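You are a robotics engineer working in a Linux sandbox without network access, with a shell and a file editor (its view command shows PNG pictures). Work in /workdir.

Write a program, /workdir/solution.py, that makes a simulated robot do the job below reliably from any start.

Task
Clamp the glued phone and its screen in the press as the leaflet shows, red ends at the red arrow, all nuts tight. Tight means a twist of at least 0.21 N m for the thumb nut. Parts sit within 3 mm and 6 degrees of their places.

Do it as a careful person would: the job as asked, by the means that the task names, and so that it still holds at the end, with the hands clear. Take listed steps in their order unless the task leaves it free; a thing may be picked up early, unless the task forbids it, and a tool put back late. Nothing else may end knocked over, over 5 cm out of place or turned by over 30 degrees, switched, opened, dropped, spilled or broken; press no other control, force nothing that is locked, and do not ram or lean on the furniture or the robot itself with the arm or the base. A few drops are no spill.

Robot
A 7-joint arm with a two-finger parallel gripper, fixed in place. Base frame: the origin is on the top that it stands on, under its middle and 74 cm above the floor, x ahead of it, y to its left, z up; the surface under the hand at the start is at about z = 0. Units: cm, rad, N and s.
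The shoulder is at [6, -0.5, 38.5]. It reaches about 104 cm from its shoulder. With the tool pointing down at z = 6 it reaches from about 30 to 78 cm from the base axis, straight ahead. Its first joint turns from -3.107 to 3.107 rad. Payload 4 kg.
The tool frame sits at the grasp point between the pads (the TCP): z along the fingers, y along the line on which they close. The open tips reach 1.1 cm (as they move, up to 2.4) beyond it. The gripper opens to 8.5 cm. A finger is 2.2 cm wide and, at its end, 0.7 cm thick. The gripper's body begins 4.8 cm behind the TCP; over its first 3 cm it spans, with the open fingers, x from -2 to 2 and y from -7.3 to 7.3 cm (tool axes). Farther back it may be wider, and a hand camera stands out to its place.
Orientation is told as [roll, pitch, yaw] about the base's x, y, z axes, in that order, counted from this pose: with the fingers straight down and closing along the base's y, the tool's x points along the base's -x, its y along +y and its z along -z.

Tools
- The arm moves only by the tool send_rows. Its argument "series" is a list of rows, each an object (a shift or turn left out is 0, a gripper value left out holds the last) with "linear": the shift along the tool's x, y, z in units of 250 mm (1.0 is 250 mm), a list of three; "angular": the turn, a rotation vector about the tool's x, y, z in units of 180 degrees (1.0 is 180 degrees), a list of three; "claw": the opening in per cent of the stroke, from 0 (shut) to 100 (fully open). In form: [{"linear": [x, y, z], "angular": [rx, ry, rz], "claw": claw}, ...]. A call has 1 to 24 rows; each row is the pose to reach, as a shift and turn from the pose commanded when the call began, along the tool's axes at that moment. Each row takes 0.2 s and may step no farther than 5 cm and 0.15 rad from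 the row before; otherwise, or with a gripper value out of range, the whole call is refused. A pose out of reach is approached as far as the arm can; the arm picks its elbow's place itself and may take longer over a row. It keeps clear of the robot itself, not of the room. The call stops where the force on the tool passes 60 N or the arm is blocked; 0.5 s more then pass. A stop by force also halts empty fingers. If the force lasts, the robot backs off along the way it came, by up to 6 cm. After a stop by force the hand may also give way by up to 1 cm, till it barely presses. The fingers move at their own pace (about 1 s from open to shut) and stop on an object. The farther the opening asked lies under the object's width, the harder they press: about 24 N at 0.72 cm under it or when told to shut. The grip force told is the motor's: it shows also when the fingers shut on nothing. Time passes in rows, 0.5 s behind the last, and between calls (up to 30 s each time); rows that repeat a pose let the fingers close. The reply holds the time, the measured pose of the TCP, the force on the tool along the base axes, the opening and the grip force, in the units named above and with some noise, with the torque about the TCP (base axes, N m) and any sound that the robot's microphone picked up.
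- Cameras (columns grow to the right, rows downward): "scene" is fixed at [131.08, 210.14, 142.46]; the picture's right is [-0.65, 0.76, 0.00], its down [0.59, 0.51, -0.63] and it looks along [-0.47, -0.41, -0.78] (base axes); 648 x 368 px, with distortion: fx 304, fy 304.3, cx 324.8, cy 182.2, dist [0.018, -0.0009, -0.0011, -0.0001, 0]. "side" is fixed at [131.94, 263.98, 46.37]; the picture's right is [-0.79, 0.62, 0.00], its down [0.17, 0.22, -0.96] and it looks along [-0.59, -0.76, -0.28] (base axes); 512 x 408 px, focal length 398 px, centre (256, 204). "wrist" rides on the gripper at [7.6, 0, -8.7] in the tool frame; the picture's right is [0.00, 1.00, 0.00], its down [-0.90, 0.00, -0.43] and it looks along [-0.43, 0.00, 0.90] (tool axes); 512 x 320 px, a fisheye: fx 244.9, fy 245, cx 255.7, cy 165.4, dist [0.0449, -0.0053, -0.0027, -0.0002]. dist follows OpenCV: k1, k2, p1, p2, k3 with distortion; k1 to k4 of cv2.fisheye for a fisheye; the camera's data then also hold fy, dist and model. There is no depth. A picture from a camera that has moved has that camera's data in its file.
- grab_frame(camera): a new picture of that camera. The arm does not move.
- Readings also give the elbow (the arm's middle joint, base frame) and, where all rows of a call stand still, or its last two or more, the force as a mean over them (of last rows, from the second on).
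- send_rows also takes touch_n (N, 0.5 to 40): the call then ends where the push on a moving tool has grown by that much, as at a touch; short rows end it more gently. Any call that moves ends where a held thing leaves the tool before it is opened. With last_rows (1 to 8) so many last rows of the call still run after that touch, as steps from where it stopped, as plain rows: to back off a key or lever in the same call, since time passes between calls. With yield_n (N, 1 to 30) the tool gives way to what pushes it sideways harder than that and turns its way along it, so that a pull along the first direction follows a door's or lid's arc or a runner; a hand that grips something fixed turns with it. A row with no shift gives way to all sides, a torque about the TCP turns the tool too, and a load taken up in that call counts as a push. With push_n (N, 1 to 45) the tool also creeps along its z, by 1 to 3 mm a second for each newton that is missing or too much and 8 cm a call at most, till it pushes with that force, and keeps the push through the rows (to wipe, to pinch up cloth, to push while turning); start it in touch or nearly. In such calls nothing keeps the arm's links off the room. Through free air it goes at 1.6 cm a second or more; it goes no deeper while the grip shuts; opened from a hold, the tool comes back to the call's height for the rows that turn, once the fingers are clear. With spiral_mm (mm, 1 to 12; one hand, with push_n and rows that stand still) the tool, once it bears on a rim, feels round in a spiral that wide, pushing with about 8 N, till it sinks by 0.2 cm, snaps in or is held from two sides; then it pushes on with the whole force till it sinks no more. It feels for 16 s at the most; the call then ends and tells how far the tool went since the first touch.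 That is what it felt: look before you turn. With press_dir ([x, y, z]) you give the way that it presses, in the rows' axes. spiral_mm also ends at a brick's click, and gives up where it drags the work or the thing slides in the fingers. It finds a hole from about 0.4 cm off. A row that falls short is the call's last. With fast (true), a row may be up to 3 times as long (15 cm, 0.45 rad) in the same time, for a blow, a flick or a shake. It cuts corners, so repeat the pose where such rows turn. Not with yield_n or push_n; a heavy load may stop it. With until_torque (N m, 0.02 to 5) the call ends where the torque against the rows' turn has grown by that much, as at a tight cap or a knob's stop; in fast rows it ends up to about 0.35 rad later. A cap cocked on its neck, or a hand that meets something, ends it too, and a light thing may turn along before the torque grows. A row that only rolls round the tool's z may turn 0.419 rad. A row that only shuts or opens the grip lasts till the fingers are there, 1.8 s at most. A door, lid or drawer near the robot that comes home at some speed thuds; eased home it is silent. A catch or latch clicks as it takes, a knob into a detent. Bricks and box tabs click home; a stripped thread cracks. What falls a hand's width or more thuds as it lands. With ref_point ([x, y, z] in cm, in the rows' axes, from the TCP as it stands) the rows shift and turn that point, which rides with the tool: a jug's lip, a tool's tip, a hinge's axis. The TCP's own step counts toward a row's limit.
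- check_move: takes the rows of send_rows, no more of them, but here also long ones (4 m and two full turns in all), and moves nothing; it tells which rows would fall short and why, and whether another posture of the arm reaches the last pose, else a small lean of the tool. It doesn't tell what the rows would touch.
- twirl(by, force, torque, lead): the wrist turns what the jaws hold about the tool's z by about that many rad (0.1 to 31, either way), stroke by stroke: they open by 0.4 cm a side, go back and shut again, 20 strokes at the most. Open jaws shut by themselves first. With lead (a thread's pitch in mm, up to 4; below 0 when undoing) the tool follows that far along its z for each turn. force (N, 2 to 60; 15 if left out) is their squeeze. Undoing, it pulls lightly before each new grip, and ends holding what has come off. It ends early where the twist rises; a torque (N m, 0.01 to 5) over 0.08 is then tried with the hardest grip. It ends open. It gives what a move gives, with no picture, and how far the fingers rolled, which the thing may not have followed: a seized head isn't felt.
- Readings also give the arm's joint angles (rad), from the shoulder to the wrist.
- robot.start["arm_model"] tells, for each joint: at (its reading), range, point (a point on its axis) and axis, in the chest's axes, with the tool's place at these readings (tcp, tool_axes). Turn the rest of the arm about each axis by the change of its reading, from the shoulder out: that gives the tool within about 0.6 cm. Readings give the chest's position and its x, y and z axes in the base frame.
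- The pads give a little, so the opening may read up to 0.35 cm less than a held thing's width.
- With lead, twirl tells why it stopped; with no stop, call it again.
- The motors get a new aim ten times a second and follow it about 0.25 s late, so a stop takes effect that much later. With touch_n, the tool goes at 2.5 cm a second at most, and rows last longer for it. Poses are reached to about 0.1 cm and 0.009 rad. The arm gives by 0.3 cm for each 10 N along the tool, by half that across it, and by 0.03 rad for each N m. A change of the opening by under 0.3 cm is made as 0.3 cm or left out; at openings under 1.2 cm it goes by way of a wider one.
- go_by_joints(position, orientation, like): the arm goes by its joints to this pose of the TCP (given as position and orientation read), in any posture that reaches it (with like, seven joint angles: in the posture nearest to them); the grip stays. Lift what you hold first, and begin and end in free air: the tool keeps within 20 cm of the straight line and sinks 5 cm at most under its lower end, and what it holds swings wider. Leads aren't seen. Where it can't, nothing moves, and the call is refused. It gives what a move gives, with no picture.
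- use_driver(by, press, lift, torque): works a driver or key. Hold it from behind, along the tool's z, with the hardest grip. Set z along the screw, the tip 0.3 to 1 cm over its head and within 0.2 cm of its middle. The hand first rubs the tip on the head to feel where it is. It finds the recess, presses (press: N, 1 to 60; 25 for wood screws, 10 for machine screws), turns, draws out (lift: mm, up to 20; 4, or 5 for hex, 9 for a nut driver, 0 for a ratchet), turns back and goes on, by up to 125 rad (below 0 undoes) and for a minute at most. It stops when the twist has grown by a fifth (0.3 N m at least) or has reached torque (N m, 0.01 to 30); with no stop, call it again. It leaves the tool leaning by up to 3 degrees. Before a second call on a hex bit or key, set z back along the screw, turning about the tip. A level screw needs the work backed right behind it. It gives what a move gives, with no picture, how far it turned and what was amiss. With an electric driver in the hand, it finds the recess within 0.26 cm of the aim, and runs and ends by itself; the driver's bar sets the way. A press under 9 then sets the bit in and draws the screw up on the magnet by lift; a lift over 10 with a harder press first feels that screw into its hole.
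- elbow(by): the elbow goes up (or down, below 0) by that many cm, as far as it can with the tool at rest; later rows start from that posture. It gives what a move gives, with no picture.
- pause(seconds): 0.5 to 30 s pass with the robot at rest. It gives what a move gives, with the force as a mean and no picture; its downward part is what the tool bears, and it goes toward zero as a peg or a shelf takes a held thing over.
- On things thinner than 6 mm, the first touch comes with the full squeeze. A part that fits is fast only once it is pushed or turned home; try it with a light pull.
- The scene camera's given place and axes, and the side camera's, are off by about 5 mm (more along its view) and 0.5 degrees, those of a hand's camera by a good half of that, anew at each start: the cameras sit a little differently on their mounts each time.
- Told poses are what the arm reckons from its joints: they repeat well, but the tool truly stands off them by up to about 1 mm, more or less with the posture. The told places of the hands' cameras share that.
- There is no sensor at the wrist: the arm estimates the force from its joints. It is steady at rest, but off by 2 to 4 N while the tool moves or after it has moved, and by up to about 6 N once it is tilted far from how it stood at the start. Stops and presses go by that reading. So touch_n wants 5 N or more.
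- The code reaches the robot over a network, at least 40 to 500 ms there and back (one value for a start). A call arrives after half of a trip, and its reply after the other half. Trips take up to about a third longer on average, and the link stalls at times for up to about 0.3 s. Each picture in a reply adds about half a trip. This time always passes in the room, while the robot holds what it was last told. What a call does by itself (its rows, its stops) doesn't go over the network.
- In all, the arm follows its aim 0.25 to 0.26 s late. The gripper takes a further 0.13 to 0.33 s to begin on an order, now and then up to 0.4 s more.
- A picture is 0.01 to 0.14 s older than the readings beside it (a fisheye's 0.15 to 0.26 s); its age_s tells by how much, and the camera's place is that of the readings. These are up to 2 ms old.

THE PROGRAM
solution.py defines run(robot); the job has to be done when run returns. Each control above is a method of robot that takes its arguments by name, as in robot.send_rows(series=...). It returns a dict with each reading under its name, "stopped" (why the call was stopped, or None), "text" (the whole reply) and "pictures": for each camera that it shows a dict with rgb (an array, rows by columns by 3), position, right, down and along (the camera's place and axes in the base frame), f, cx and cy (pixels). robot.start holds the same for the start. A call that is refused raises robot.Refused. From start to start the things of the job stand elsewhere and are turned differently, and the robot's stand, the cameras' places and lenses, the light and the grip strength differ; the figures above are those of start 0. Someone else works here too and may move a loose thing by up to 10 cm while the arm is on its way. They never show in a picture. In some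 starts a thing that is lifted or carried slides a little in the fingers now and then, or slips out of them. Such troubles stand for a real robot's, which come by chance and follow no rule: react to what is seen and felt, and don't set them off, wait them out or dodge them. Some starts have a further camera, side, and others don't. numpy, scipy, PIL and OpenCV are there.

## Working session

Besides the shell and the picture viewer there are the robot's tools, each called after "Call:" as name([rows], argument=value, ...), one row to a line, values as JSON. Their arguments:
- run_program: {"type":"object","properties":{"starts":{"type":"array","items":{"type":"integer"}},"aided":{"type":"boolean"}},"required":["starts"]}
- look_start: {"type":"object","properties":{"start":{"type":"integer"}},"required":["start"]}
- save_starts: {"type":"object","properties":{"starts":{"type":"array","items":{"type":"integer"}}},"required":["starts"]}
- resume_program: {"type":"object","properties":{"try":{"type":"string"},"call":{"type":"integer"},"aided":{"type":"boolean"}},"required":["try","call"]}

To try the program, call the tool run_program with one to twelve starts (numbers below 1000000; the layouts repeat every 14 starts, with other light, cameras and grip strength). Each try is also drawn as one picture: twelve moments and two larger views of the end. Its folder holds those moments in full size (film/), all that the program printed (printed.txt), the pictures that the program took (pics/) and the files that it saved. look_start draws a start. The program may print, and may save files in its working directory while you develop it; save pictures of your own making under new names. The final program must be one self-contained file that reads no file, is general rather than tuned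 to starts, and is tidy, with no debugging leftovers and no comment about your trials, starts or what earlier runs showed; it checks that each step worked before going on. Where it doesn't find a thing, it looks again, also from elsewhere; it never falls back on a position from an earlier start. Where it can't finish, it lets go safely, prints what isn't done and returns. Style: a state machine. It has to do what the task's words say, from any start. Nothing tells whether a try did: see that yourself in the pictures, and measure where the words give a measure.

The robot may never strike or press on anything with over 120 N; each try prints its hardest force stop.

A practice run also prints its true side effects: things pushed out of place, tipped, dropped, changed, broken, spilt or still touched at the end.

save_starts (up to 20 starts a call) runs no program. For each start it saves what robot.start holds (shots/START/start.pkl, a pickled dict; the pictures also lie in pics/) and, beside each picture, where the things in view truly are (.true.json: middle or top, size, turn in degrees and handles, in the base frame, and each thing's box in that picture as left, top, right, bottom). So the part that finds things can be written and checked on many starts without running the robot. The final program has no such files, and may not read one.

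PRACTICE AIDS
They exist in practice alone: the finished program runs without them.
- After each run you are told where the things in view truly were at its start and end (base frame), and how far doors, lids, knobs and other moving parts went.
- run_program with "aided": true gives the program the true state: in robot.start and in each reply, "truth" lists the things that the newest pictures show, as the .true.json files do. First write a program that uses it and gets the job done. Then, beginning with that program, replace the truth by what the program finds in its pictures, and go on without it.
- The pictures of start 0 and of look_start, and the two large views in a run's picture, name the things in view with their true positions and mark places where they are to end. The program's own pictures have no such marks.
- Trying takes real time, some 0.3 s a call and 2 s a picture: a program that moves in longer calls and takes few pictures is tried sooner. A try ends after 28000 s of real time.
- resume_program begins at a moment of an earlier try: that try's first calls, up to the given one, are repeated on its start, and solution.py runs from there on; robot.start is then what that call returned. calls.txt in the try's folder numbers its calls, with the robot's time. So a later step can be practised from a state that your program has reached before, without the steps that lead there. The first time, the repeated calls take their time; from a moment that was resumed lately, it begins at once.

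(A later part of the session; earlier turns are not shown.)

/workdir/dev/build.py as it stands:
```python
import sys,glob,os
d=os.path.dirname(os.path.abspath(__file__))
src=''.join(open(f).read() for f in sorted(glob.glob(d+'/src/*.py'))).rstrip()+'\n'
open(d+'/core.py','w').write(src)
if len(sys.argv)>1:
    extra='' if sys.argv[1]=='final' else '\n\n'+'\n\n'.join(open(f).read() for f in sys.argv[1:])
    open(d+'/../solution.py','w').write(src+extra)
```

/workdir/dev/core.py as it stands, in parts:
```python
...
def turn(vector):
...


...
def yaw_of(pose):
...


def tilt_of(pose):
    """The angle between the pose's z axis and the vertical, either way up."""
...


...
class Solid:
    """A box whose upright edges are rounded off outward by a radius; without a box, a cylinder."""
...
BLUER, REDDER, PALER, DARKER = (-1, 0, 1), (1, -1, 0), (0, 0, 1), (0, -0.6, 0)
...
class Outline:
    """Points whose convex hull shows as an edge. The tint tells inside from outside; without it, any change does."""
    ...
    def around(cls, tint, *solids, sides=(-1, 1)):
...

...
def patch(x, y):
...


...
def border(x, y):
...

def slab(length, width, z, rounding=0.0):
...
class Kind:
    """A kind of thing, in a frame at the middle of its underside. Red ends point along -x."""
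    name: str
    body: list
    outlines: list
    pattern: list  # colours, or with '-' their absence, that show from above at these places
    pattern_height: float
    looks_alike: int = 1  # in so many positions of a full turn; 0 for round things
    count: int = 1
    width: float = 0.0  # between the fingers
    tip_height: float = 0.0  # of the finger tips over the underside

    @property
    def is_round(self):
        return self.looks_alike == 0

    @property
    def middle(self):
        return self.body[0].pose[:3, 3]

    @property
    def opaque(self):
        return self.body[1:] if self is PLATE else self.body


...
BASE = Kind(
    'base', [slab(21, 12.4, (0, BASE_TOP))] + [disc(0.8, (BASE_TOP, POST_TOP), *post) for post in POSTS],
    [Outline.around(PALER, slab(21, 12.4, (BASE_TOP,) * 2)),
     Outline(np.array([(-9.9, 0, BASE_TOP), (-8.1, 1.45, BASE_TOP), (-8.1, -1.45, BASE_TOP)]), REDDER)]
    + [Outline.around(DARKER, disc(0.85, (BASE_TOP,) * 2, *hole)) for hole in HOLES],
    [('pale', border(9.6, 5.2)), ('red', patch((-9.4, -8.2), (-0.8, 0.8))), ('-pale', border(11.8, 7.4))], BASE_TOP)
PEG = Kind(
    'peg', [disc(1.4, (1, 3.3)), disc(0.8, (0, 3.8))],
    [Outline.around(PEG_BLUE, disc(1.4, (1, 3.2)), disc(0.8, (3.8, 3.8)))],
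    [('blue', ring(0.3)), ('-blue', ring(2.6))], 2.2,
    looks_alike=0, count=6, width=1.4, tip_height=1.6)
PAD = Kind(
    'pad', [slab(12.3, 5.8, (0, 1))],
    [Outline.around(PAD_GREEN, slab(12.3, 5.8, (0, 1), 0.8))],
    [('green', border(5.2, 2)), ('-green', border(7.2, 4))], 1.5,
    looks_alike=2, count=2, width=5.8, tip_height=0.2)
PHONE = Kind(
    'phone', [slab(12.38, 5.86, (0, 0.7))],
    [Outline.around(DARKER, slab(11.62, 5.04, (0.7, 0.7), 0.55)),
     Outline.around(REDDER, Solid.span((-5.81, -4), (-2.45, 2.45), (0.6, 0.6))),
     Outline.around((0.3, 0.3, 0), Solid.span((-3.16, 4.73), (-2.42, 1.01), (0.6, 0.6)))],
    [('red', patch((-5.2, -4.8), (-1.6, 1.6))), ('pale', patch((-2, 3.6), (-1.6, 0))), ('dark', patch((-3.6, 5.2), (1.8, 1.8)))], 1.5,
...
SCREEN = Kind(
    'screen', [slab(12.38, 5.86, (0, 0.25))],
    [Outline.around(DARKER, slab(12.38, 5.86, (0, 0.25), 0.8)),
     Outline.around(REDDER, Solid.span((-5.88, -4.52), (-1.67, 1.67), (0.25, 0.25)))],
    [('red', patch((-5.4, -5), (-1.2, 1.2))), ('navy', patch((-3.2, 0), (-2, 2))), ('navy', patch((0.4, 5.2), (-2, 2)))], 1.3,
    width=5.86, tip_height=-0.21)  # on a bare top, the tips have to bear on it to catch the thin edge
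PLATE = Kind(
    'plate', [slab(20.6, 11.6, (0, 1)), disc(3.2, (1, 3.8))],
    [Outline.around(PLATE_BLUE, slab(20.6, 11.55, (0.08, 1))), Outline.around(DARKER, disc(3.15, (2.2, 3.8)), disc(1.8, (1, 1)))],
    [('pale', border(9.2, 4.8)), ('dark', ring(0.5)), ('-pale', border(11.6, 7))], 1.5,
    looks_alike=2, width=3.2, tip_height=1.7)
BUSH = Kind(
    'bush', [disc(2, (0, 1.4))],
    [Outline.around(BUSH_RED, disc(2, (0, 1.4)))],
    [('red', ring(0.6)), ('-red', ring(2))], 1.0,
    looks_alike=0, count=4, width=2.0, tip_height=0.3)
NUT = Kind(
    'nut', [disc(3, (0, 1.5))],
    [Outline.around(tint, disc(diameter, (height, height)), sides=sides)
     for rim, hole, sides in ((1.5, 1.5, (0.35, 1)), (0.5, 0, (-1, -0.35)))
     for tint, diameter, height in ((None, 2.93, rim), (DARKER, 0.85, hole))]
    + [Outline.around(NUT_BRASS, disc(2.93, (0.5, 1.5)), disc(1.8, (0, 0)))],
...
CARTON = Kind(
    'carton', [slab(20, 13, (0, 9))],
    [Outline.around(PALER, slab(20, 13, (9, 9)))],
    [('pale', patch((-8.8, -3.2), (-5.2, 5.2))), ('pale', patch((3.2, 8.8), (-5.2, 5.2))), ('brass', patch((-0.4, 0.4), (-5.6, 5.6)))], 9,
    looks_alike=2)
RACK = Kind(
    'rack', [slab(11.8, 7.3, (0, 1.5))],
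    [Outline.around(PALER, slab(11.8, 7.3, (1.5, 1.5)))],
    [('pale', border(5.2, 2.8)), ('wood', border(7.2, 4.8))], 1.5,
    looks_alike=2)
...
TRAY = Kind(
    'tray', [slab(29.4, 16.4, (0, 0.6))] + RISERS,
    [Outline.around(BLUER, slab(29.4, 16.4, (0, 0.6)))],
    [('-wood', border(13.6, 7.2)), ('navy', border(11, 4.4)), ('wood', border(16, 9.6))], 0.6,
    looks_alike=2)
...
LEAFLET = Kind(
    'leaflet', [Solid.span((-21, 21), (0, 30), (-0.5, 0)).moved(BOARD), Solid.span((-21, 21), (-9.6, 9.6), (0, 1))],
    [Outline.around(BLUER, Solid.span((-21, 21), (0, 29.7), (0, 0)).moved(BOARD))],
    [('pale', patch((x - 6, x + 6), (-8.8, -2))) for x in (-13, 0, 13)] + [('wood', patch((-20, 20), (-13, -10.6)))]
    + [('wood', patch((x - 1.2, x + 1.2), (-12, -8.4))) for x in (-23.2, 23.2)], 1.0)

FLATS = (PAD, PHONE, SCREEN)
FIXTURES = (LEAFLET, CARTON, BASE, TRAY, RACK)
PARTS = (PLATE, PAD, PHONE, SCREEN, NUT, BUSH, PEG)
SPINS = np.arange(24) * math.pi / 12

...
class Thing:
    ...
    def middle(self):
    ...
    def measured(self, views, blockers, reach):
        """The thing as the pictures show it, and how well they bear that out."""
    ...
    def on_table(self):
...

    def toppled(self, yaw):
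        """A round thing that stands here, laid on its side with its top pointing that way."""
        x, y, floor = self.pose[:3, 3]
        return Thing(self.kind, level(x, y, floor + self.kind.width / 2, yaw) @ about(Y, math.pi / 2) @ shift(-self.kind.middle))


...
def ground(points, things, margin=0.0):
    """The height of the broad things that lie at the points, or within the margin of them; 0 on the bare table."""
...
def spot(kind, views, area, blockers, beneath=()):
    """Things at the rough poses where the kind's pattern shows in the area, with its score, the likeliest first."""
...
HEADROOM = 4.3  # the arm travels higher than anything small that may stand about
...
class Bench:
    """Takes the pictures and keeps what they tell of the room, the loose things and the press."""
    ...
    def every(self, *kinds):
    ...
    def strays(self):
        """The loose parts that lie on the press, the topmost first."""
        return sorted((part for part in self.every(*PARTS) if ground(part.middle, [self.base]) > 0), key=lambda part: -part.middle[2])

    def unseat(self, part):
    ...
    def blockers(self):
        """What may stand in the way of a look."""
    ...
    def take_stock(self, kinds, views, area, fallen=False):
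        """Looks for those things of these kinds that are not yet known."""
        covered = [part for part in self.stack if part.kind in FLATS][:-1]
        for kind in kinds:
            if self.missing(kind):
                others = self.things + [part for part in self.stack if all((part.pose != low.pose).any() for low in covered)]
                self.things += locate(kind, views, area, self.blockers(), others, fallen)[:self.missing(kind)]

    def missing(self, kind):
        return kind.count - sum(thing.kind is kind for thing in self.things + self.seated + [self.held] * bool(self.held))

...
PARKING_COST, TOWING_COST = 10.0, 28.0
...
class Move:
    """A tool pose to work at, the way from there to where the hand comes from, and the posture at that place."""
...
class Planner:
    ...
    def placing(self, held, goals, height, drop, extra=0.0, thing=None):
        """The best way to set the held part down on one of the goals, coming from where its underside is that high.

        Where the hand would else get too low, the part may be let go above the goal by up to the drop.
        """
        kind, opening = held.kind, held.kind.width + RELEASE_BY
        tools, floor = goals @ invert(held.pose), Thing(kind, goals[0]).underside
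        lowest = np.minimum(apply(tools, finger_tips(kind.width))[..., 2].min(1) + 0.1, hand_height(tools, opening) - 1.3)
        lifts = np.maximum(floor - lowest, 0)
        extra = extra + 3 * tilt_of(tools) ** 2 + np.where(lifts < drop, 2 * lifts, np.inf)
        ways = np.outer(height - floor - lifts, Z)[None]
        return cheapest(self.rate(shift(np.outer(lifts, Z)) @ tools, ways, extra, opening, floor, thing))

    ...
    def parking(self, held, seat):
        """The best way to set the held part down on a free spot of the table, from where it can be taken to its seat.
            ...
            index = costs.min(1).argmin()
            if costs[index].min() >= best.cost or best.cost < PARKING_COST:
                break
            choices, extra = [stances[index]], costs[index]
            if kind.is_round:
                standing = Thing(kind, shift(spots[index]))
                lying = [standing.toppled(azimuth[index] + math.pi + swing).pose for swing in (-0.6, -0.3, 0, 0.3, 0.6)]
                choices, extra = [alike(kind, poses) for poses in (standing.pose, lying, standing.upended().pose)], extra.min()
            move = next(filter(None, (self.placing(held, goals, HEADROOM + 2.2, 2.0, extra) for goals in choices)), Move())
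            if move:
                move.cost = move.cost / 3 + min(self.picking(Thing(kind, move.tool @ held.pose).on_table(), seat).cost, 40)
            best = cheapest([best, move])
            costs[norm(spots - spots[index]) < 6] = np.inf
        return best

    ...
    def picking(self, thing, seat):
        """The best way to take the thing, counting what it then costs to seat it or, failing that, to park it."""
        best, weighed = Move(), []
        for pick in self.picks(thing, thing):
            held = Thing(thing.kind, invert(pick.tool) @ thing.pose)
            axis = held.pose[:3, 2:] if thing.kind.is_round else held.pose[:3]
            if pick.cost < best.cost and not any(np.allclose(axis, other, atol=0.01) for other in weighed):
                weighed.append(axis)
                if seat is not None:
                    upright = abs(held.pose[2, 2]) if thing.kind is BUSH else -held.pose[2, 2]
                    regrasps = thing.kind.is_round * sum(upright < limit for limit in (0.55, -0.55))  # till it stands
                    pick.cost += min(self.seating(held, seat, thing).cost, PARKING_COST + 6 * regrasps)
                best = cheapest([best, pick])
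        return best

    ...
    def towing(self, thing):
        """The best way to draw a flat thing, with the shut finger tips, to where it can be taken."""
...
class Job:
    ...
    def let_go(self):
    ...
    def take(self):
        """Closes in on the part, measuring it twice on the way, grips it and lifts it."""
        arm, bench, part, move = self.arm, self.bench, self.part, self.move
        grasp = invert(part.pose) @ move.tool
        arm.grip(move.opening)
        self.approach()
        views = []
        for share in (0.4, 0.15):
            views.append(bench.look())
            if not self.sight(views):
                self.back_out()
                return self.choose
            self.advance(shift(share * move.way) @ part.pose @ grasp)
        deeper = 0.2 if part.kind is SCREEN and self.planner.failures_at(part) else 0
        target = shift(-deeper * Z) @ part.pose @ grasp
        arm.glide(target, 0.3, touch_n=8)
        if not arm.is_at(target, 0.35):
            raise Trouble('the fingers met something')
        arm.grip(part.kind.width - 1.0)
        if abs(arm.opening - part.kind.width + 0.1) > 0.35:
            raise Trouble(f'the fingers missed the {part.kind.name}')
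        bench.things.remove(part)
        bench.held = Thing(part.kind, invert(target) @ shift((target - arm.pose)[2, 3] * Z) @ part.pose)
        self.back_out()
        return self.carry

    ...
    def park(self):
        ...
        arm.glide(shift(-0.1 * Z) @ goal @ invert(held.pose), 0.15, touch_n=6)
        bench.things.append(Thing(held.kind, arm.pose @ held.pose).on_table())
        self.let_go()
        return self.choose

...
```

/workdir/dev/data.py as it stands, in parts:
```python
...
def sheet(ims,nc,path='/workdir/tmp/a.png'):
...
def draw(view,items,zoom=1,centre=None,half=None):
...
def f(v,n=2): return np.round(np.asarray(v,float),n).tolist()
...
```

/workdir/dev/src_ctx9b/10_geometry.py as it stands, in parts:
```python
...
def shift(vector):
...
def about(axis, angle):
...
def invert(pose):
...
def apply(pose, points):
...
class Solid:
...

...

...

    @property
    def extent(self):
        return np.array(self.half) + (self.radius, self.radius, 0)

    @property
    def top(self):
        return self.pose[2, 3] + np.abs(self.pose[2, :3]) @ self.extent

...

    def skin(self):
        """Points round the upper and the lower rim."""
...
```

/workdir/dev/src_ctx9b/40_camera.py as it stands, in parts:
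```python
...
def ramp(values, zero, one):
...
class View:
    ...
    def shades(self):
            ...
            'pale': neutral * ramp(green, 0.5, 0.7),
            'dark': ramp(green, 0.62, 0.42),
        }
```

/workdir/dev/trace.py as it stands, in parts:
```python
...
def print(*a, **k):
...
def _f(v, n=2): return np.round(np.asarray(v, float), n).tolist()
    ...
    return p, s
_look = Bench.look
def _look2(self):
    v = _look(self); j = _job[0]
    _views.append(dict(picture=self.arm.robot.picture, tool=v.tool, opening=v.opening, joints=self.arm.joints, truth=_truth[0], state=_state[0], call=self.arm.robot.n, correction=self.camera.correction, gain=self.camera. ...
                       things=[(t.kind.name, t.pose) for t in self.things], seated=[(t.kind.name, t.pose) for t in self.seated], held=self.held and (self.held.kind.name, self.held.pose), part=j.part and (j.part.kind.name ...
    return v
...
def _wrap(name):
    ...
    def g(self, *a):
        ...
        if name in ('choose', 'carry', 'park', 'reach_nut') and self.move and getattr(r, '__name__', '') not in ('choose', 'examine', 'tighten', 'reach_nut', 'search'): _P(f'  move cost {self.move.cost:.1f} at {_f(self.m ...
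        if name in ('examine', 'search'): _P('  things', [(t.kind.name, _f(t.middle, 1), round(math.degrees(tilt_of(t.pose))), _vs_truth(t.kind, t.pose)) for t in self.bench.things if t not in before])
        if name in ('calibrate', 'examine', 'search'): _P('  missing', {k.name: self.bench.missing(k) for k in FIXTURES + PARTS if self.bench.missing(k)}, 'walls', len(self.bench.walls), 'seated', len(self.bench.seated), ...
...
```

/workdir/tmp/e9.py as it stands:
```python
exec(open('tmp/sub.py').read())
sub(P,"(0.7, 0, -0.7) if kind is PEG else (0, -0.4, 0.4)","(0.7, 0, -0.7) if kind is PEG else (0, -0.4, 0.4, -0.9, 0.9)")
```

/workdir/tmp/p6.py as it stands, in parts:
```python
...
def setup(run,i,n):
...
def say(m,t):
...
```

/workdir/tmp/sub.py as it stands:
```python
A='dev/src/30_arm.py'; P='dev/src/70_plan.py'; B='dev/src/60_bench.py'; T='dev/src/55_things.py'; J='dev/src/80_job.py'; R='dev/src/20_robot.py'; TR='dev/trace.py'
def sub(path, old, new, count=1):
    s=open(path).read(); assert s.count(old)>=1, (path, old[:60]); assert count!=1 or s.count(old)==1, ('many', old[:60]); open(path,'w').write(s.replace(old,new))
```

```bash
cd /workdir && cat dev/src/30_arm.py dev/src/00_head.py; cat dev/data.py; ./py tmp/f.py 027_start73 "[84,85,86]" 1
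```

```text
# ---------------------------------------------------------------------------- motion

UPRIGHT_TOOL = np.diag([-1.0, 1.0, -1.0, 1.0])
SWIVELS = (0, 0.4, -0.4, 0.8, -0.8, 1.2, -1.2)
LEAST_BEND = 0.22  # of the wrist, which is singular when straight
LONGEST_SWING = (0.7,) * 6 + (2.0,)  # for each joint, in one call
MAST_BEARING = 2.1  # the first joint does not get the arm past the camera mast


def is_usable(joints):
    return (joints[..., 5] > LEAST_BEND) & (joints[..., 0] < MAST_BEARING)


class Arm:
    """Moves the robot and keeps its latest readings."""

    def __init__(self, robot):
        self.robot = robot
        self.kinematics = Kinematics(robot.start)
        self.random = np.random.default_rng(0)
        self.note(robot.start)

    def note(self, reply, may_stop=False):
        """Takes over a reply's readings; returns why the call was stopped, where a stop is in order."""
        self.pose = shift(reply['position']) @ turn(Rotation.from_euler('xyz', reply['orientation']).as_rotvec()) @ UPRIGHT_TOOL
        self.joints = np.array(reply['joint angles'])
        self.opening = reply['opening']
        stopped = reply.get('stopped')
        if stopped and 'left the tool' in stopped:
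            raise Dropped(stopped)
        if stopped and not may_stop:
            raise Trouble(stopped)
        return stopped

    def radius(self, points):
        """The level distance from the shoulder."""
        return norm((points - self.kinematics.shoulder)[..., :2])

    def is_at(self, target, within=0.6):
        return norm(self.pose[:3, 3] - target[:3, 3]) < within

    def rest(self, seconds=0.5):
        self.note(self.robot.pause(seconds=seconds))

    def send(self, poses, opening=None, **options):
        claw = {} if opening is None else {'claw': float(np.clip(100 * opening / STROKE, 0, 100))}
        rows = [{'linear': (step[:3, 3] / 25).tolist(), 'angular': (rotation_of(step) / math.pi).tolist(), **claw}
                for step in invert(self.pose) @ np.asarray(poses)]
        return self.note(self.robot.send_rows(series=rows, **options), may_stop=bool(options))

    def stroke(self, target, stride, **options):
        """Sends the tool straight to the target; returns whether a touch, if one was asked for, ended the move."""
        step = invert(self.pose) @ target
        count = math.ceil(max(norm(step[:3, 3]) / stride, norm(rotation_of(step)) / 0.08, 1))
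        poses = between(self.pose, target, np.arange(1, count + 1) / count)
        return any(self.send(poses[first:first + 24], **options) for first in range(0, count, 24))

    def glide(self, target, stride=1.5, **options):
        """The same, and makes sure that the tool gets there unless it touches."""
        for _ in range(2):
            if self.stroke(target, stride, **options):
                return True
            if not self.is_at(target):
                self.rest(1.0)
            if self.is_at(target):
                return False
        raise Trouble('the arm fell short')

    def haul(self, pull):
        """Draws something heavy along. The arm gives under the load, so it goes in short strokes and by what it measures."""
        start = self.pose
        for _ in range(math.ceil(norm(pull) / 0.6) + 3):
            left = norm(pull) - (self.pose - start)[:3, 3] @ unit(pull)
            if left < 0.2 or self.stroke(shift(min(left, 0.6) * unit(pull)) @ self.pose, 0.3, touch_n=30):
                return

    def grip(self, opening):
        self.send([self.pose] * 2, opening)

    def pressing(self, force):
        """The options that make a call push straight down."""
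        return {'push_n': force, 'press_dir': (-self.pose[2, :3]).tolist()}

    def press(self, force):
        self.send([self.pose] * 4, **self.pressing(force))

    def feel_for_hole(self):
        self.send([self.pose] * 3, spiral_mm=4, **self.pressing(10))

    def twirl(self, angle, torque, lead):
        """Turns what is between the fingers; returns whether the torque was reached, and how far they rolled."""
        reply = self.robot.twirl(by=float(angle), force=60, torque=torque, lead=lead)
        stopped = reply.get('stopped') or ''
        slipped = re.search(r'slip, at about ([\d.]+) N m', stopped)
        firm = float(slipped[1]) > 0.75 * torque if slipped else 'torque asked for' in stopped
        self.note(reply, may_stop=firm or angle < 0)
        return firm, reply['fingers rolled']

    def postures(self, tools, space, spare=0.05):
        """The handiest posture for each tool pose and its cost, which is infinite where there is none."""
        every, swivel = np.repeat(tools, len(SWIVELS), 0), np.tile(SWIVELS, len(tools))
        joints = self.kinematics.posture(every, swivel)
        cost = np.full(len(every), np.inf)
        likely = np.flatnonzero((np.abs(joints) < self.kinematics.high + 0.05).all(1))
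        if len(likely):
            joints[likely], reached = self.kinematics.solve(every[likely], joints[likely], spare=spare)
            room = (self.kinematics.high - np.abs(joints[likely])).clip(max=1)
            gap = space.arm_gap(joints[likely])
            strain = 3 * (np.maximum(0, (0.6, 0.3, 0.6, 0.08, 0.9, 0.3, 0.9) - room) ** 2).sum(1) + 0.2 * np.maximum(0, 5 - gap)
            strain += 0.5 * np.abs(swivel[likely]) + 4 * np.maximum(0, 0.5 - joints[likely, 5])
            cost[likely] = np.where(reached & (gap > 0.5) & is_usable(joints[likely]), strain, np.inf)
        cost, joints = cost.reshape(len(tools), -1), joints.reshape(len(tools), -1, 7)
        return joints[np.arange(len(tools)), cost.argmin(1)], cost.min(1)

    def route(self, goal, space):
        """Postures that lead from here to the goal clear of everything, by a lazy search over raised waypoints."""
        kinematics, count = self.kinematics, 60
        ends = np.array([self.joints, goal])
        end_places, end_gaps = kinematics.forward(ends)[0][:, :3, 3], space.gap(ends)
        share = np.r_[0, 0, 0, 1, 1, 1, self.random.uniform(0, 1, count).round(1)][:, None]
        seeds = ends[0] + share * (ends[1] - ends[0])
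        lifts = np.r_[[Z * height for height in (4, 10, 20) * 2], self.random.uniform((-15, -15, 3), (15, 15, 30), (count, 3))]
        tools = shift(lifts) @ kinematics.forward(seeds)[0]
        seeds[6:] += self.random.normal(0, 0.4, (count, 7)) * (0, 0, 1, 0, 1, 0, 0)
        vias = kinematics.solve(tools, seeds, steps=6, spare=0.1)[0]
        nodes = np.r_[ends, vias[is_usable(vias) & (space.gap(vias) > min(*end_gaps, 2.0))]]
        places = kinematics.forward(nodes)[0][:, :3, 3]
        lengths = norm((nodes[:, None] - nodes) * (20, 20, 12, 15, 8, 8, 3)) + norm(places[:, None] - places) + 6

        def is_free(a, b):
            path = np.linspace(nodes[a], nodes[b], int(lengths[a, b] / 2.2) + 2)
            away = norm(kinematics.forward(path)[0][:, None, :3, 3] - end_places)
            return (space.gap(path) >= np.minimum(1.8, (end_gaps - 0.15 + 0.1 * away).min(1))).all()

        queue, done = [(lengths[0, 1], 0.0, [0])], set()
        while queue:
            _, cost, path = heapq.heappop(queue)
            if path[-1] in done or (len(path) > 1 and not is_free(*path[-2:])):
                continue
            if path[-1] == 1:
                return nodes[path]
            done.add(path[-1])
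            for node in set(range(len(nodes))) - done:
                total = cost + lengths[path[-1], node]
                heapq.heappush(queue, (total + lengths[node, 1], total, path + [node]))
        return None

    def swing(self, joints):
        """Goes to a posture near by; returns whether the arm got there by its joints, and not just the tool by rows."""
        tools = self.kinematics.forward(np.linspace(self.joints, joints, 4)[1:])[0]
        angles = Rotation.from_matrix((tools[-1] @ UPRIGHT_TOOL)[:3, :3]).as_euler('xyz')
        try:
            self.note(self.robot.go_by_joints(position=tools[-1, :3, 3].tolist(), orientation=angles.tolist(), like=joints.tolist()))
            return True
        except self.robot.Refused:
            for tool in tools:
                self.glide(tool)
            return False

    def unflip(self, space):
        """Bends the wrist, which rows may leave bent the wrong way, back to its usual side; rises first if that needs room."""
        for _ in range(4):
            path = np.linspace(self.joints, np.r_[self.joints[:5], 0.5, self.joints[6]], 25)[1:]
            raised = shift(8 * Z) @ self.pose
            if space.gap(path).min() > 1:
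                self.send(self.kinematics.forward(path)[0])
            elif space.hand_gap(raised[None])[0] > 1:
                self.glide(raised)
            if self.joints[5] > 0:
                return

    def travel(self, goal, space):
        """Goes to a posture on a way that is free."""
        for _ in range(6):
            if self.joints[5] < 0:
                self.unflip(space)
            if (route := self.route(goal, space)) is None:
                continue
            stops = [joints for start, end in zip(route, route[1:])
                     for joints in np.linspace(start, end, math.floor((np.abs(end - start) / LONGEST_SWING).max()) + 2)[1:]]
            if all(self.swing(joints) for joints in filter(is_usable, stops[:-1])):
                self.swing(goal)
                return
        raise Trouble('there is no free way for the arm')


"""Clamps a glued phone and its screen in the repair press, in the leaflet's order.

The wrist camera surveys the table and measures every part before it is taken and before it
is set down. Lengths are in cm, angles in rad, and poses are 4 x 4 matrices in the base frame.
"""
import contextlib
import copy
import heapq
import itertools
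import math
import re
from dataclasses import dataclass
from functools import cached_property

import cv2
import numpy as np
from scipy.optimize import linprog
from scipy.spatial.transform import Rotation

X, Y, Z = np.eye(3)
SIGNS = np.array(list(itertools.product((-1, 1), repeat=3)))


class Trouble(Exception):
    """A step did not work out; the state machine decides how to go on."""


class Dropped(Trouble):
    """The held part has left the fingers."""


class Moved(Trouble):
    """A part no longer lies where it was seen."""


import sys,os,pickle,glob,numpy as np,cv2
sys.path.insert(0,'/workdir/dev')
from core import *
def load_survey(path):
    log=pickle.load(open(path,'rb')); cam=Camera(log[0]['picture'],log[0]['tool'])
    views=[View(cam,e['picture'],e['tool'],e['opening']) for e in log]; cam.balance(views[:4])
    truth=[]
    for e in log:
        tr=e.get('truth') or []
        for t in tr:
            if not any(o['name']==t['name'] and np.hypot(*(np.array(o['centre'][:2])-t['centre'][:2]))<1.0 for o in truth): truth.append(t)
    return cam,views,truth
def sheet(ims,nc,path='/workdir/tmp/a.png'):
    ims=[np.clip(i,0,255).astype(np.uint8) for i in ims]; ims=[np.dstack([i]*3) if i.ndim==2 else i for i in ims]
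    h=max(i.shape[0] for i in ims); w=max(i.shape[1] for i in ims)
    ims=[np.pad(i,((0,h-i.shape[0]),(0,w-i.shape[1]),(0,0))) for i in ims]
    while len(ims)%nc: ims.append(np.zeros_like(ims[0]))
    cv2.imwrite(path,np.vstack([np.hstack(ims[k:k+nc]) for k in range(0,len(ims),nc)])[...,::-1])
def load_close(folder,names,opening=8.5):
    views=[];cam=None;truth=[]
    for n in names:
        d=pickle.load(open(f'/workdir/runs/{folder}/{n}.pkl','rb')); p=d['pictures']['wrist']; op=opening
        if os.path.exists(f'/workdir/runs/{folder}/{n}_r.pkl'): op=pickle.load(open(f'/workdir/runs/{folder}/{n}_r.pkl','rb'))['opening']
        if cam is None:
            st=pickle.load(open(f'/workdir/shots/{folder.split("start")[1]}/start.pkl','rb')); T=shift(st['position'])@turn(Rotation.from_euler('xyz',st['orientation']).as_rotvec())@UPRIGHT_TOOL
            cam=Camera(st['pictures']['wrist'],T)
        v=View(cam,p,told_place(p)@invert(cam.mount),op); v.truth=d.get('truth'); views.append(v)
    cam.balance(views)
    return cam,views
def draw(view,items,zoom=1,centre=None,half=None):
    im=np.clip(view.colours*160,0,255).astype(np.uint8); o=np.zeros(2)
    if centre is not None:
        p=view.pixels(np.array(centre,float)); h=int(245/norm(centre-view.eye[:3,3])*half); o=np.round(p)-h
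        im=cv2.warpAffine(im,np.float32([[1,0,-o[0]],[0,1,-o[1]]]),(2*h,2*h)); zoom=zoom/(2*h)
    im=cv2.resize(im,None,fx=zoom,fy=zoom,interpolation=cv2.INTER_CUBIC)
    for outlines,pose in items:
        for ol in outlines:
            for q in view.pixels(ol.moved(pose).trace(view.eye[:3,3])[0]): cv2.circle(im,tuple(((q-o+.5)*zoom*4-2).astype(int).tolist()),3,(255,0,255),-1,cv2.LINE_AA,2)
    return im
def true_pose(t):
    return level(*t['centre'][:2],t['centre'][2]-t['size'][2]/2,math.radians(t['yaw']))
def rectify(view,pose,hx,hy,z,res):
    ax,ay=np.arange(-hx,hx,res)+res/2,np.arange(-hy,hy,res)+res/2
    return np.ascontiguousarray(sample(view.colours,view.pixels(apply(pose,grid(ax,ay,[z])))).reshape(len(ax),-1,3).transpose(1,0,2)[::-1]*160)
KINDS={k.name:k for k in FIXTURES+PARTS}; KINDS['nut2']=copy.copy(NUT)
def load_run(name):
    d=pickle.load(open(sorted(glob.glob(f'/workdir/runs/{name}*/views.pkl'),key=len)[0],'rb')); L=d['views']; cam=Camera(L[0]['picture'],L[0]['tool']); cam.correction=L[-1]['correction']; cam.gain=L[-1]['gain']; views=[]
    for e in L:
        v=View(cam,e['picture'],e['tool'],e['opening']); v.e=e; v.things=[Thing(KINDS[k],p) for k,p in e['things']]; v.seated=[Thing(KINDS[k],p) for k,p in e['seated']]
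        v.held=e['held'] and Thing(KINDS[e['held'][0]],e['held'][1]); v.part=e['part'] and Thing(KINDS[e['part'][0]],e['part'][1]); v.state=e['state']; v.truth=e['truth']; views.append(v)
    return cam,views
def show(v,size=384,half=None):
    if v.held: t=Thing(v.held.kind,v.tool@v.held.pose)
    elif v.state=='take' or not v.seated and v.part: t=v.part
    else: t=[t for t in v.things if t.kind is BASE][0]
    items=[(t.kind.outlines,t.pose)]+[(BASE.outlines,b.pose) for b in v.things if b.kind is BASE and b is not t]
    return draw(v,items,size,t.middle,half or norm(t.kind.body[0].extent)+2)
NAMES = {'base': 'press base', 'peg': 'stop peg', 'pad': 'silicone pad', 'phone': 'glued phone', 'screen': 'new screen', 'plate': 'clear press plate', 'bush': 'spring bush', 'nut': 'thumb nut'}
HT = dict(base=8.2, peg=3.8, pad=1, phone=.7, screen=.25, plate=3.8, bush=1.4, nut=1.5)
def f(v,n=2): return np.round(np.asarray(v,float),n).tolist()
def vs_truth(v,kind,pose):
    ts=[t for t in v.truth or [] if t['name']==NAMES.get(kind.name)]
    if not ts: return f'tilt {math.degrees(tilt_of(pose)):.1f} z {pose[2,3]:.2f}'
    c=apply(pose,[[0,0,HT[kind.name]/2]])[0]; t=min(ts,key=lambda t:norm(c-t['centre']))
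    return f"err {f(c-t['centre'])} yaw {0 if kind.is_round else (math.degrees(yaw_of(pose))-t['yaw']+90)%180-90:.1f} tilt {math.degrees(tilt_of(pose)):.1f}/{t['tilt']} z {pose[2,3]:.2f}"
def bench_at(cam,v):
    b=Bench.__new__(Bench); b.camera=cam; b.things=[Thing(t.kind,t.pose) for t in v.things]; b.seated=v.seated; b.held=v.held and Thing(v.held.kind,v.held.pose); b.walls=[]; b.table=Solid.span((-40,110),(-80,90),(0,0)); return b
```

View /workdir/tmp/a.png

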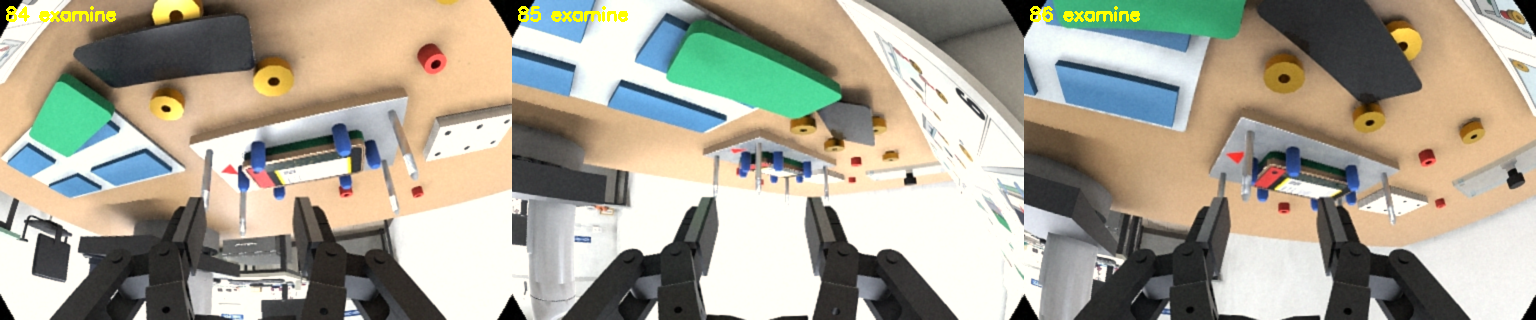

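```bash
cd /workdir && cp -r dev/src dev/src_ctx10a && cat > tmp/e10.py <<'EOF'
exec(open('tmp/sub.py').read())
C='dev/src/40_camera.py'; H='dev/src/00_head.py'
sub(H,"from dataclasses import dataclass\n","from dataclasses import dataclass, replace\n")
sub(C,"""            'dark': ramp(green, 0.62, 0.42),
""","""            'dark': ramp(green, 0.62, 0.42),
            'grey': neutral * ramp(green, 0.95, 0.7),
""")
sub(T,"""    tip_height: float = 0.0  # of the finger tips over the underside
""","""    tip_height: float = 0.0  # of the finger tips over the underside
    on_its_face: bool = False
""")
sub(T,"""FLATS = (PAD, PHONE, SCREEN)
FIXTURES = (LEAFLET, CARTON, BASE, TRAY, RACK)
PARTS = (PLATE, PAD, PHONE, SCREEN, NUT, BUSH, PEG)
""","""BACKS = tuple(
    replace(kind, outlines=[Outline.around(DARKER, slab(12.38, 5.86, (0, kind.body[0].top), 0.8))],
            pattern=[('grey', patch((x - 1.6, x + 1.6), (-2, 2))) for x in (-3.8, 0, 3.8)] + [('-grey', border(7.2, 4))],
            looks_alike=2, on_its_face=True)
    for kind in (SCREEN, PHONE))

FLATS = (PAD, PHONE, SCREEN) + BACKS
FIXTURES = (LEAFLET, CARTON, BASE, TRAY, RACK)
PARTS = (PLATE, PAD, PHONE, SCREEN, NUT, BUSH, PEG) + BACKS
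""")
sub(T,"""    def toppled(self, yaw):""","""    def overturned(self, slope):
        \"\"\"A flat thing that lies here, turned over and raised on one end, so that it falls back here the other way up.\"\"\"
        (length, _, _), top = self.kind.body[0].half, self.kind.body[0].top
        return Thing(self.kind, self.pose @ shift(length * X) @ about(Y, math.pi + slope) @ shift(length * X - top * Z))

    def toppled(self, yaw):""")
sub(B,"""        \"\"\"The loose parts that lie on the press, the topmost first.\"\"\"
        return sorted((part for part in self.every(*PARTS) if ground(part.middle, [self.base]) > 0), key=lambda part: -part.middle[2])
""","""        \"\"\"The loose parts that lie on the press or on their face, the topmost first.\"\"\"
        parts = [part for part in self.every(*PARTS) if ground(part.middle, [self.base]) > 0 or part.kind.on_its_face]
        return sorted(parts, key=lambda part: -part.middle[2])
""")
sub(B,"""            if self.missing(kind):
                others""","""            if self.missing(kind) and (fallen or not kind.on_its_face):
                others""")
sub(B,"sum(thing.kind is kind for thing in self.things + self.seated","sum(thing.kind.name == kind.name for thing in self.things + self.seated")
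sub(P,"""        tools, floor = goals @ invert(held.pose), Thing(kind, goals[0]).underside
""","""        tools, floor = goals @ invert(held.pose), min(apply(goals[0], solid.skin())[:, 2].min() for solid in kind.body)
""")
sub(P,"""            move = next(filter(None, (self.placing(held, goals, HEADROOM + 2.2, 2.0, extra) for goals in choices)), Move())
            if move:
                move.cost = move.cost / 3 + min(self.picking(Thing(kind, move.tool @ held.pose).on_table(), seat).cost, 40)
""","""            if kind.on_its_face:
                choices = [Thing(kind, stances[index]).overturned(slope).pose @ about(Z, end)
                           for slope in (1.0, 1.13, 1.26) for end in (0, math.pi)] + choices
            move = next(filter(None, (self.placing(held, goals, HEADROOM + 2.2, 2.0, extra) for goals in choices)), Move())
            if move:
                parked = Thing(kind, move.tool @ held.pose)
                move.cost = move.cost / 3 + (0 if parked.will_fall_over else min(self.picking(parked.on_table(), seat).cost, 40))
""")
sub(T,"""    @property
    def underside(self):""","""    @property
    def will_fall_over(self):
        return self.kind.on_its_face and self.pose[2, 2] < 0

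    @property
    def underside(self):""")
sub(P,"""                if seat is not None:
""","""                if thing.kind.on_its_face:  # it has to point well ahead of the fingers to be turned over
                    pick.cost += min(8 * (5.5 - held.middle[2]), 2 * PARKING_COST)
                elif seat is not None:
""")
sub(J,"""        deeper = 0.2 if part.kind is SCREEN and""","""        deeper = 0.2 if part.kind.tip_height < 0 and""")
sub(J,"""        bench.things.append(Thing(held.kind, arm.pose @ held.pose).on_table())
        self.let_go()
""","""        parked = Thing(held.kind, arm.pose @ held.pose)
        if parked.will_fall_over:
            self.doubts.append(parked.middle)
        else:
            bench.things.append(parked.on_table())
        self.let_go()
""")
sub('dev/data.py',"KINDS={k.name:k for k in FIXTURES+PARTS};","KINDS={k.name+'_back'*k.on_its_face:k for k in FIXTURES+PARTS};")
s=open(TR).read()
s=s.replace("things=[(t.kind.name, t.pose) for t in self.things], seated=[(t.kind.name, t.pose) for t in self.seated], held=self.held and (self.held.kind.name, self.held.pose), part=j.part and (j.part.kind.name, j.part.pose)","things=[(_N(t.kind), t.pose) for t in self.things], seated=[(_N(t.kind), t.pose) for t in self.seated], held=self.held and (_N(self.held.kind), self.held.pose), part=j.part and (_N(j.part.kind), j.part.pose)")
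s=s.replace("_look = Bench.look\n","_look = Bench.look\ndef _N(k): return k.name + '_back' * k.on_its_face\n")
s=s.replace("[(t.kind.name, _f(t.middle, 1),","[(_N(t.kind), _f(t.middle, 1),")
open(TR,'w').write(s)
EOF
python3 tmp/e10.py && python3 dev/build.py dev/trace.py && sed -n 1,139p dev/src/10_geometry.py
```

```text
# ---------------------------------------------------------------------------- geometry

def shift(vector):
    vector = np.asarray(vector, float)
    pose = np.broadcast_to(np.eye(4), vector.shape[:-1] + (4, 4)).copy()
    pose[..., :3, 3] = vector
    return pose


def turn(vector):
    vector = np.asarray(vector, float)
    pose = shift(np.zeros_like(vector))
    pose[..., :3, :3] = Rotation.from_rotvec(vector.reshape(-1, 3)).as_matrix().reshape(vector.shape + (3,))
    return pose


def about(axis, angle):
    return turn(np.multiply.outer(angle, axis))


def level(x, y, z, yaw):
    return shift([x, y, z]) @ about(Z, yaw)


def yaw_of(pose):
    return np.arctan2(pose[..., 1, 0], pose[..., 0, 0])


def tilt_of(pose):
    """The angle between the pose's z axis and the vertical, either way up."""
    return np.arccos(np.clip(np.abs(pose[..., 2, 2]), 0, 1))


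def rotation_of(pose):
    return Rotation.from_matrix(pose[..., :3, :3].reshape(-1, 3, 3)).as_rotvec().reshape(pose.shape[:-2] + (3,))


def invert(pose):
    return np.linalg.inv(pose)


def apply(pose, points):
    return np.asarray(points, float) @ np.swapaxes(pose[..., :3, :3], -1, -2) + pose[..., None, :3, 3]


def norm(vectors):
    return np.linalg.norm(vectors, axis=-1)


def unit(vectors):
    return vectors / np.maximum(norm(vectors), 1e-9)[..., None]


def apart(a, b):
    """The level distance between two poses."""
    return norm(a[..., :2, 3] - b[..., :2, 3])


def between(a, b, fractions):
    """Poses on the straight way from a to b."""
    moved = shift(np.multiply.outer(fractions, b[:3, 3] - a[:3, 3]))
    return moved @ a @ about(rotation_of(invert(a) @ b), fractions)


def grid(*axes):
    return np.stack(np.meshgrid(*axes, indexing='ij'), -1).reshape(-1, len(axes)).astype(float)


DOWNWARD = about(X, math.pi)


@dataclass
class Solid:
    """A box whose upright edges are rounded off outward by a radius; without a box, a cylinder."""
    pose: np.ndarray
    half: tuple
    radius: float = 0.0

    @classmethod
    def span(cls, x, y, z, radius=0.0):
        ends = np.array([x, y, z], float)
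        return cls(shift(ends.mean(1)), tuple(np.ptp(ends, axis=1) / 2), radius)

    @classmethod
    def rod(cls, x, y, z, radius):
        return cls.span((x, x), (y, y), z, radius)

    def moved(self, pose):
        return Solid(pose @ self.pose, self.half, self.radius)

    @property
    def extent(self):
        return np.array(self.half) + (self.radius, self.radius, 0)

    @property
    def top(self):
        return self.pose[2, 3] + np.abs(self.pose[2, :3]) @ self.extent

    def corners(self):
        return apply(self.pose, SIGNS * self.extent)

    def skin(self):
        """Points round the upper and the lower rim."""
        rim = about(Z, np.arange(32) * math.pi / 16 + 0.01)[:, :3, 0]
        rim = np.sign(rim) * self.half + rim * self.radius
        rim = np.r_[rim, (rim + np.roll(rim, 1, 0)) / 2]
        return apply(self.pose, np.r_[rim - self.half[2] * Z, rim + self.half[2] * Z])

    def beads(self, spacing):
        """Points along the upright edges and the rims, as rows of x, y, z and radius."""
        half = np.array(self.half) if self.radius < 1.2 else self.extent * (0.8, 0.8, 1)
        radius = self.radius if self.radius < 1.2 else 0.0
        half[2] = max(half[2] - radius * 0.7, 0)
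        points = grid(*(np.linspace(-h, h, math.ceil(2 * h / spacing) + 1) for h in half))
        points = points[(np.abs(points) > half - 1e-6).sum(1) >= 2]
        return np.c_[apply(self.pose, points), np.full(len(points), radius)]

    def distance(self, points):
        """From points to the surface, below 0 inside."""
        out = np.abs((points - self.pose[:3, 3]) @ self.pose[:3, :3]) - self.half
        x, y, z = out[..., 0], out[..., 1], out[..., 2]
        side = np.hypot(np.maximum(x, 0), np.maximum(y, 0)) + np.minimum(np.maximum(x, y), 0) - self.radius
        return np.hypot(np.maximum(side, 0), np.maximum(z, 0)) + np.minimum(np.maximum(side, z), 0)

    def hides(self, eye, points):
        """Whether the solid lies between the eye and each point; its own surface it does not hide."""
        origin = (eye - self.pose[:3, 3]) @ self.pose[:3, :3]
        way = (points - eye) @ self.pose[:3, :3] + 1e-9
        extent = self.extent - 0.06
        near, far = (-extent - origin) / way, (extent - origin) / way
        enter, leave = np.minimum(near, far).max(-1), np.maximum(near, far).min(-1)
        if not any(self.half[:2]):
            square = (way[..., :2] ** 2).sum(-1)
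            middle = -(way[..., :2] @ origin[:2]) / square
            depth = np.sqrt(np.maximum(middle ** 2 - (origin[:2] @ origin[:2] - extent[0] ** 2) / square, 0))
            enter, leave = np.maximum(enter, middle - depth), np.minimum(leave, middle + depth)
        return (enter < leave) & (enter < 1) & (leave > 0)
```

```bash
cd /workdir && python3 - <<'EOF'
exec(open('tmp/sub.py').read())
sub(P,"min(8 * (5.5 - held.middle[2]), 2 * PARKING_COST)","min(8 * (5.5 - held.middle[2]), 1.5 * PARKING_COST)")
EOF
python3 dev/build.py dev/trace.py; cat > tmp/q23.py <<'EOF'
import sys; sys.path.insert(0,'tmp')
from p6 import *
cam,V,b,arm,pl=setup('027_start73',84,3)
vs=V[84:87]; area=Solid(shift([30,38,0]),(22,22,20))
print([(t.kind.name,f(t.middle,1)) for t in b.things])
print([(f(t.middle,1),round(float(s),2)) for t,s in spot(BACKS[0],vs,area,b.blockers(),b.things+b.stack)[:8]])
for rough,s in spot(BACKS[0],vs,area,b.blockers(),b.things+b.stack)[:4]:
    t,sup=rough.measured(vs,b.blockers(),1.5); print(f(t.middle),f(t.pose[:3,2]),round(sup,2)); 
    t,sup=t.measured(vs,b.blockers(),.9); print('  ',f(t.middle),f(t.pose[:3,2]),round(sup,2))
b.take_stock(PARTS,vs,area,fallen=True)
print([x for x in vs[0].truth if x['name']=='new screen'])
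ims=[]
for t in b.every(*BACKS):
    print(f(t.middle),f(t.pose[:3,2]),np.degrees(yaw_of(t.pose)))
    ims=[draw(v,[(t.kind.outlines,t.pose)]) for v in vs]
    for k in range(3):
        t0=time.time(); m=pl.picking(t,None); print('pick',say(m,t),f'{time.time()-t0:.0f}s')
        if not m: print('tow',say(pl.towing(t),t)); break
        b.things.remove(t); held=Thing(t.kind,invert(m.tool)@t.pose); print('  held middle',f(held.middle)); b.held=held; arm.pose=m.tool
        p=pl.parking(held,None); t=Thing(t.kind,p.tool@held.pose); print('park',round(p.cost,1),f(t.middle,1),f(t.pose[:3,2]),'lean',np.degrees(tilt_of(p.tool)),f'{time.time()-t0:.0f}s'); b.held=None
        if t.will_fall_over: break
        t=t.on_table(); b.things.append(t)
if ims: sheet(ims,3)
EOF
./py tmp/q23.py
```

```text
[('leaflet', [34.5, 57.6, 13.3]), ('carton', [87.0, 63.1, 4.5]), ('tray', [7.4, 35.1, 0.3]), ('rack', [58.0, 24.0, 0.8]), ('base', [37.0, 26.9, 0.7]), ('plate', [69.9, 43.1, 0.5]), ('pad', [16.8, 42.0, 1.7]), ('nut', [33.1, 45.0, 0.8]), ('nut', [49.6, 43.0, 0.8]), ('nut', [27.7, 38.5, 0.7]), ('nut', [36.8, 37.9, 0.8]), ('bush', [49.5, 36.4, 0.7]), ('bush', [41.2, 13.6, 0.7]), ('bush', [54.5, 6.9, 0.7]), ('bush', [69.5, 27.4, 0.7])]
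[([30.4, 43.2, 0.1], 0.79), ([20.0, 56.0, 1.1], 0.1)]
[30.42, 42.99, 0.08] [0.0, -0.0, 1.0] 0.47
   [30.42, 42.99, 0.09] [-0.0, -0.0, 1.0] 0.47
[20.0, 56.0, 1.13] [0.0, 0.0, 1.0] 0.0
   [20.0, 56.0, 1.13] [0.0, 0.0, 1.0] 0.0
[{'name': 'new screen', 'centre': [30.5, 42.9, 1.1], 'size': [12.4, 5.9, 0.3], 'yaw': -16.0, 'tilt': 160, 'foot_top_z': [0.0, 2.2]}]
```

```bash
cd /workdir && cat > tmp/q24.py <<'EOF'
import sys; sys.path.insert(0,'tmp')
from p6 import *
cam,V,b,arm,pl=setup('027_start73',84,3)
vs=V[84:87]; area=Solid(shift([30,38,0]),(22,22,20))
rough,s=spot(BACKS[0],vs,area,b.blockers(),b.things+b.stack)[0]; print(f(rough.pose[:3,3]),np.degrees(yaw_of(rough.pose)))
ims=[]
for tilt in ((0,0,0),(.3,0,0),(-.3,0,0),(0,.15,0),(0,-.15,0)):
    r=Thing(rough.kind,rough.pose@shift(Z*0.9*any(tilt))@turn(tilt))
    t,sup=r.measured(vs,b.blockers(),1.5); print(tilt,f(t.middle),f(t.pose[:3,2]),round(sup,2))
    if tilt[1]==0: ims+=[draw(v,[(t.kind.outlines,t.pose)],400,t.middle,9) for v in vs]
sheet(ims,3)
EOF
./py tmp/q24.py
```

```text
[30.4, 43.2, 0.0] 165.0118515546587
(0, 0, 0) [30.42, 42.99, 0.08] [0.0, -0.0, 1.0] 0.47
(0.3, 0, 0) [30.42, 42.99, 0.1] [-0.0, -0.0, 1.0] 0.46
(-0.3, 0, 0) [30.47, 42.86, 1.07] [-0.09, -0.32, 0.94] 0.66
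(0, 0.15, 0) [30.43, 42.99, 0.25] [-0.02, -0.05, 1.0] 0.44
(0, -0.15, 0) [30.47, 42.86, 1.07] [-0.09, -0.32, 0.94] 0.66
```

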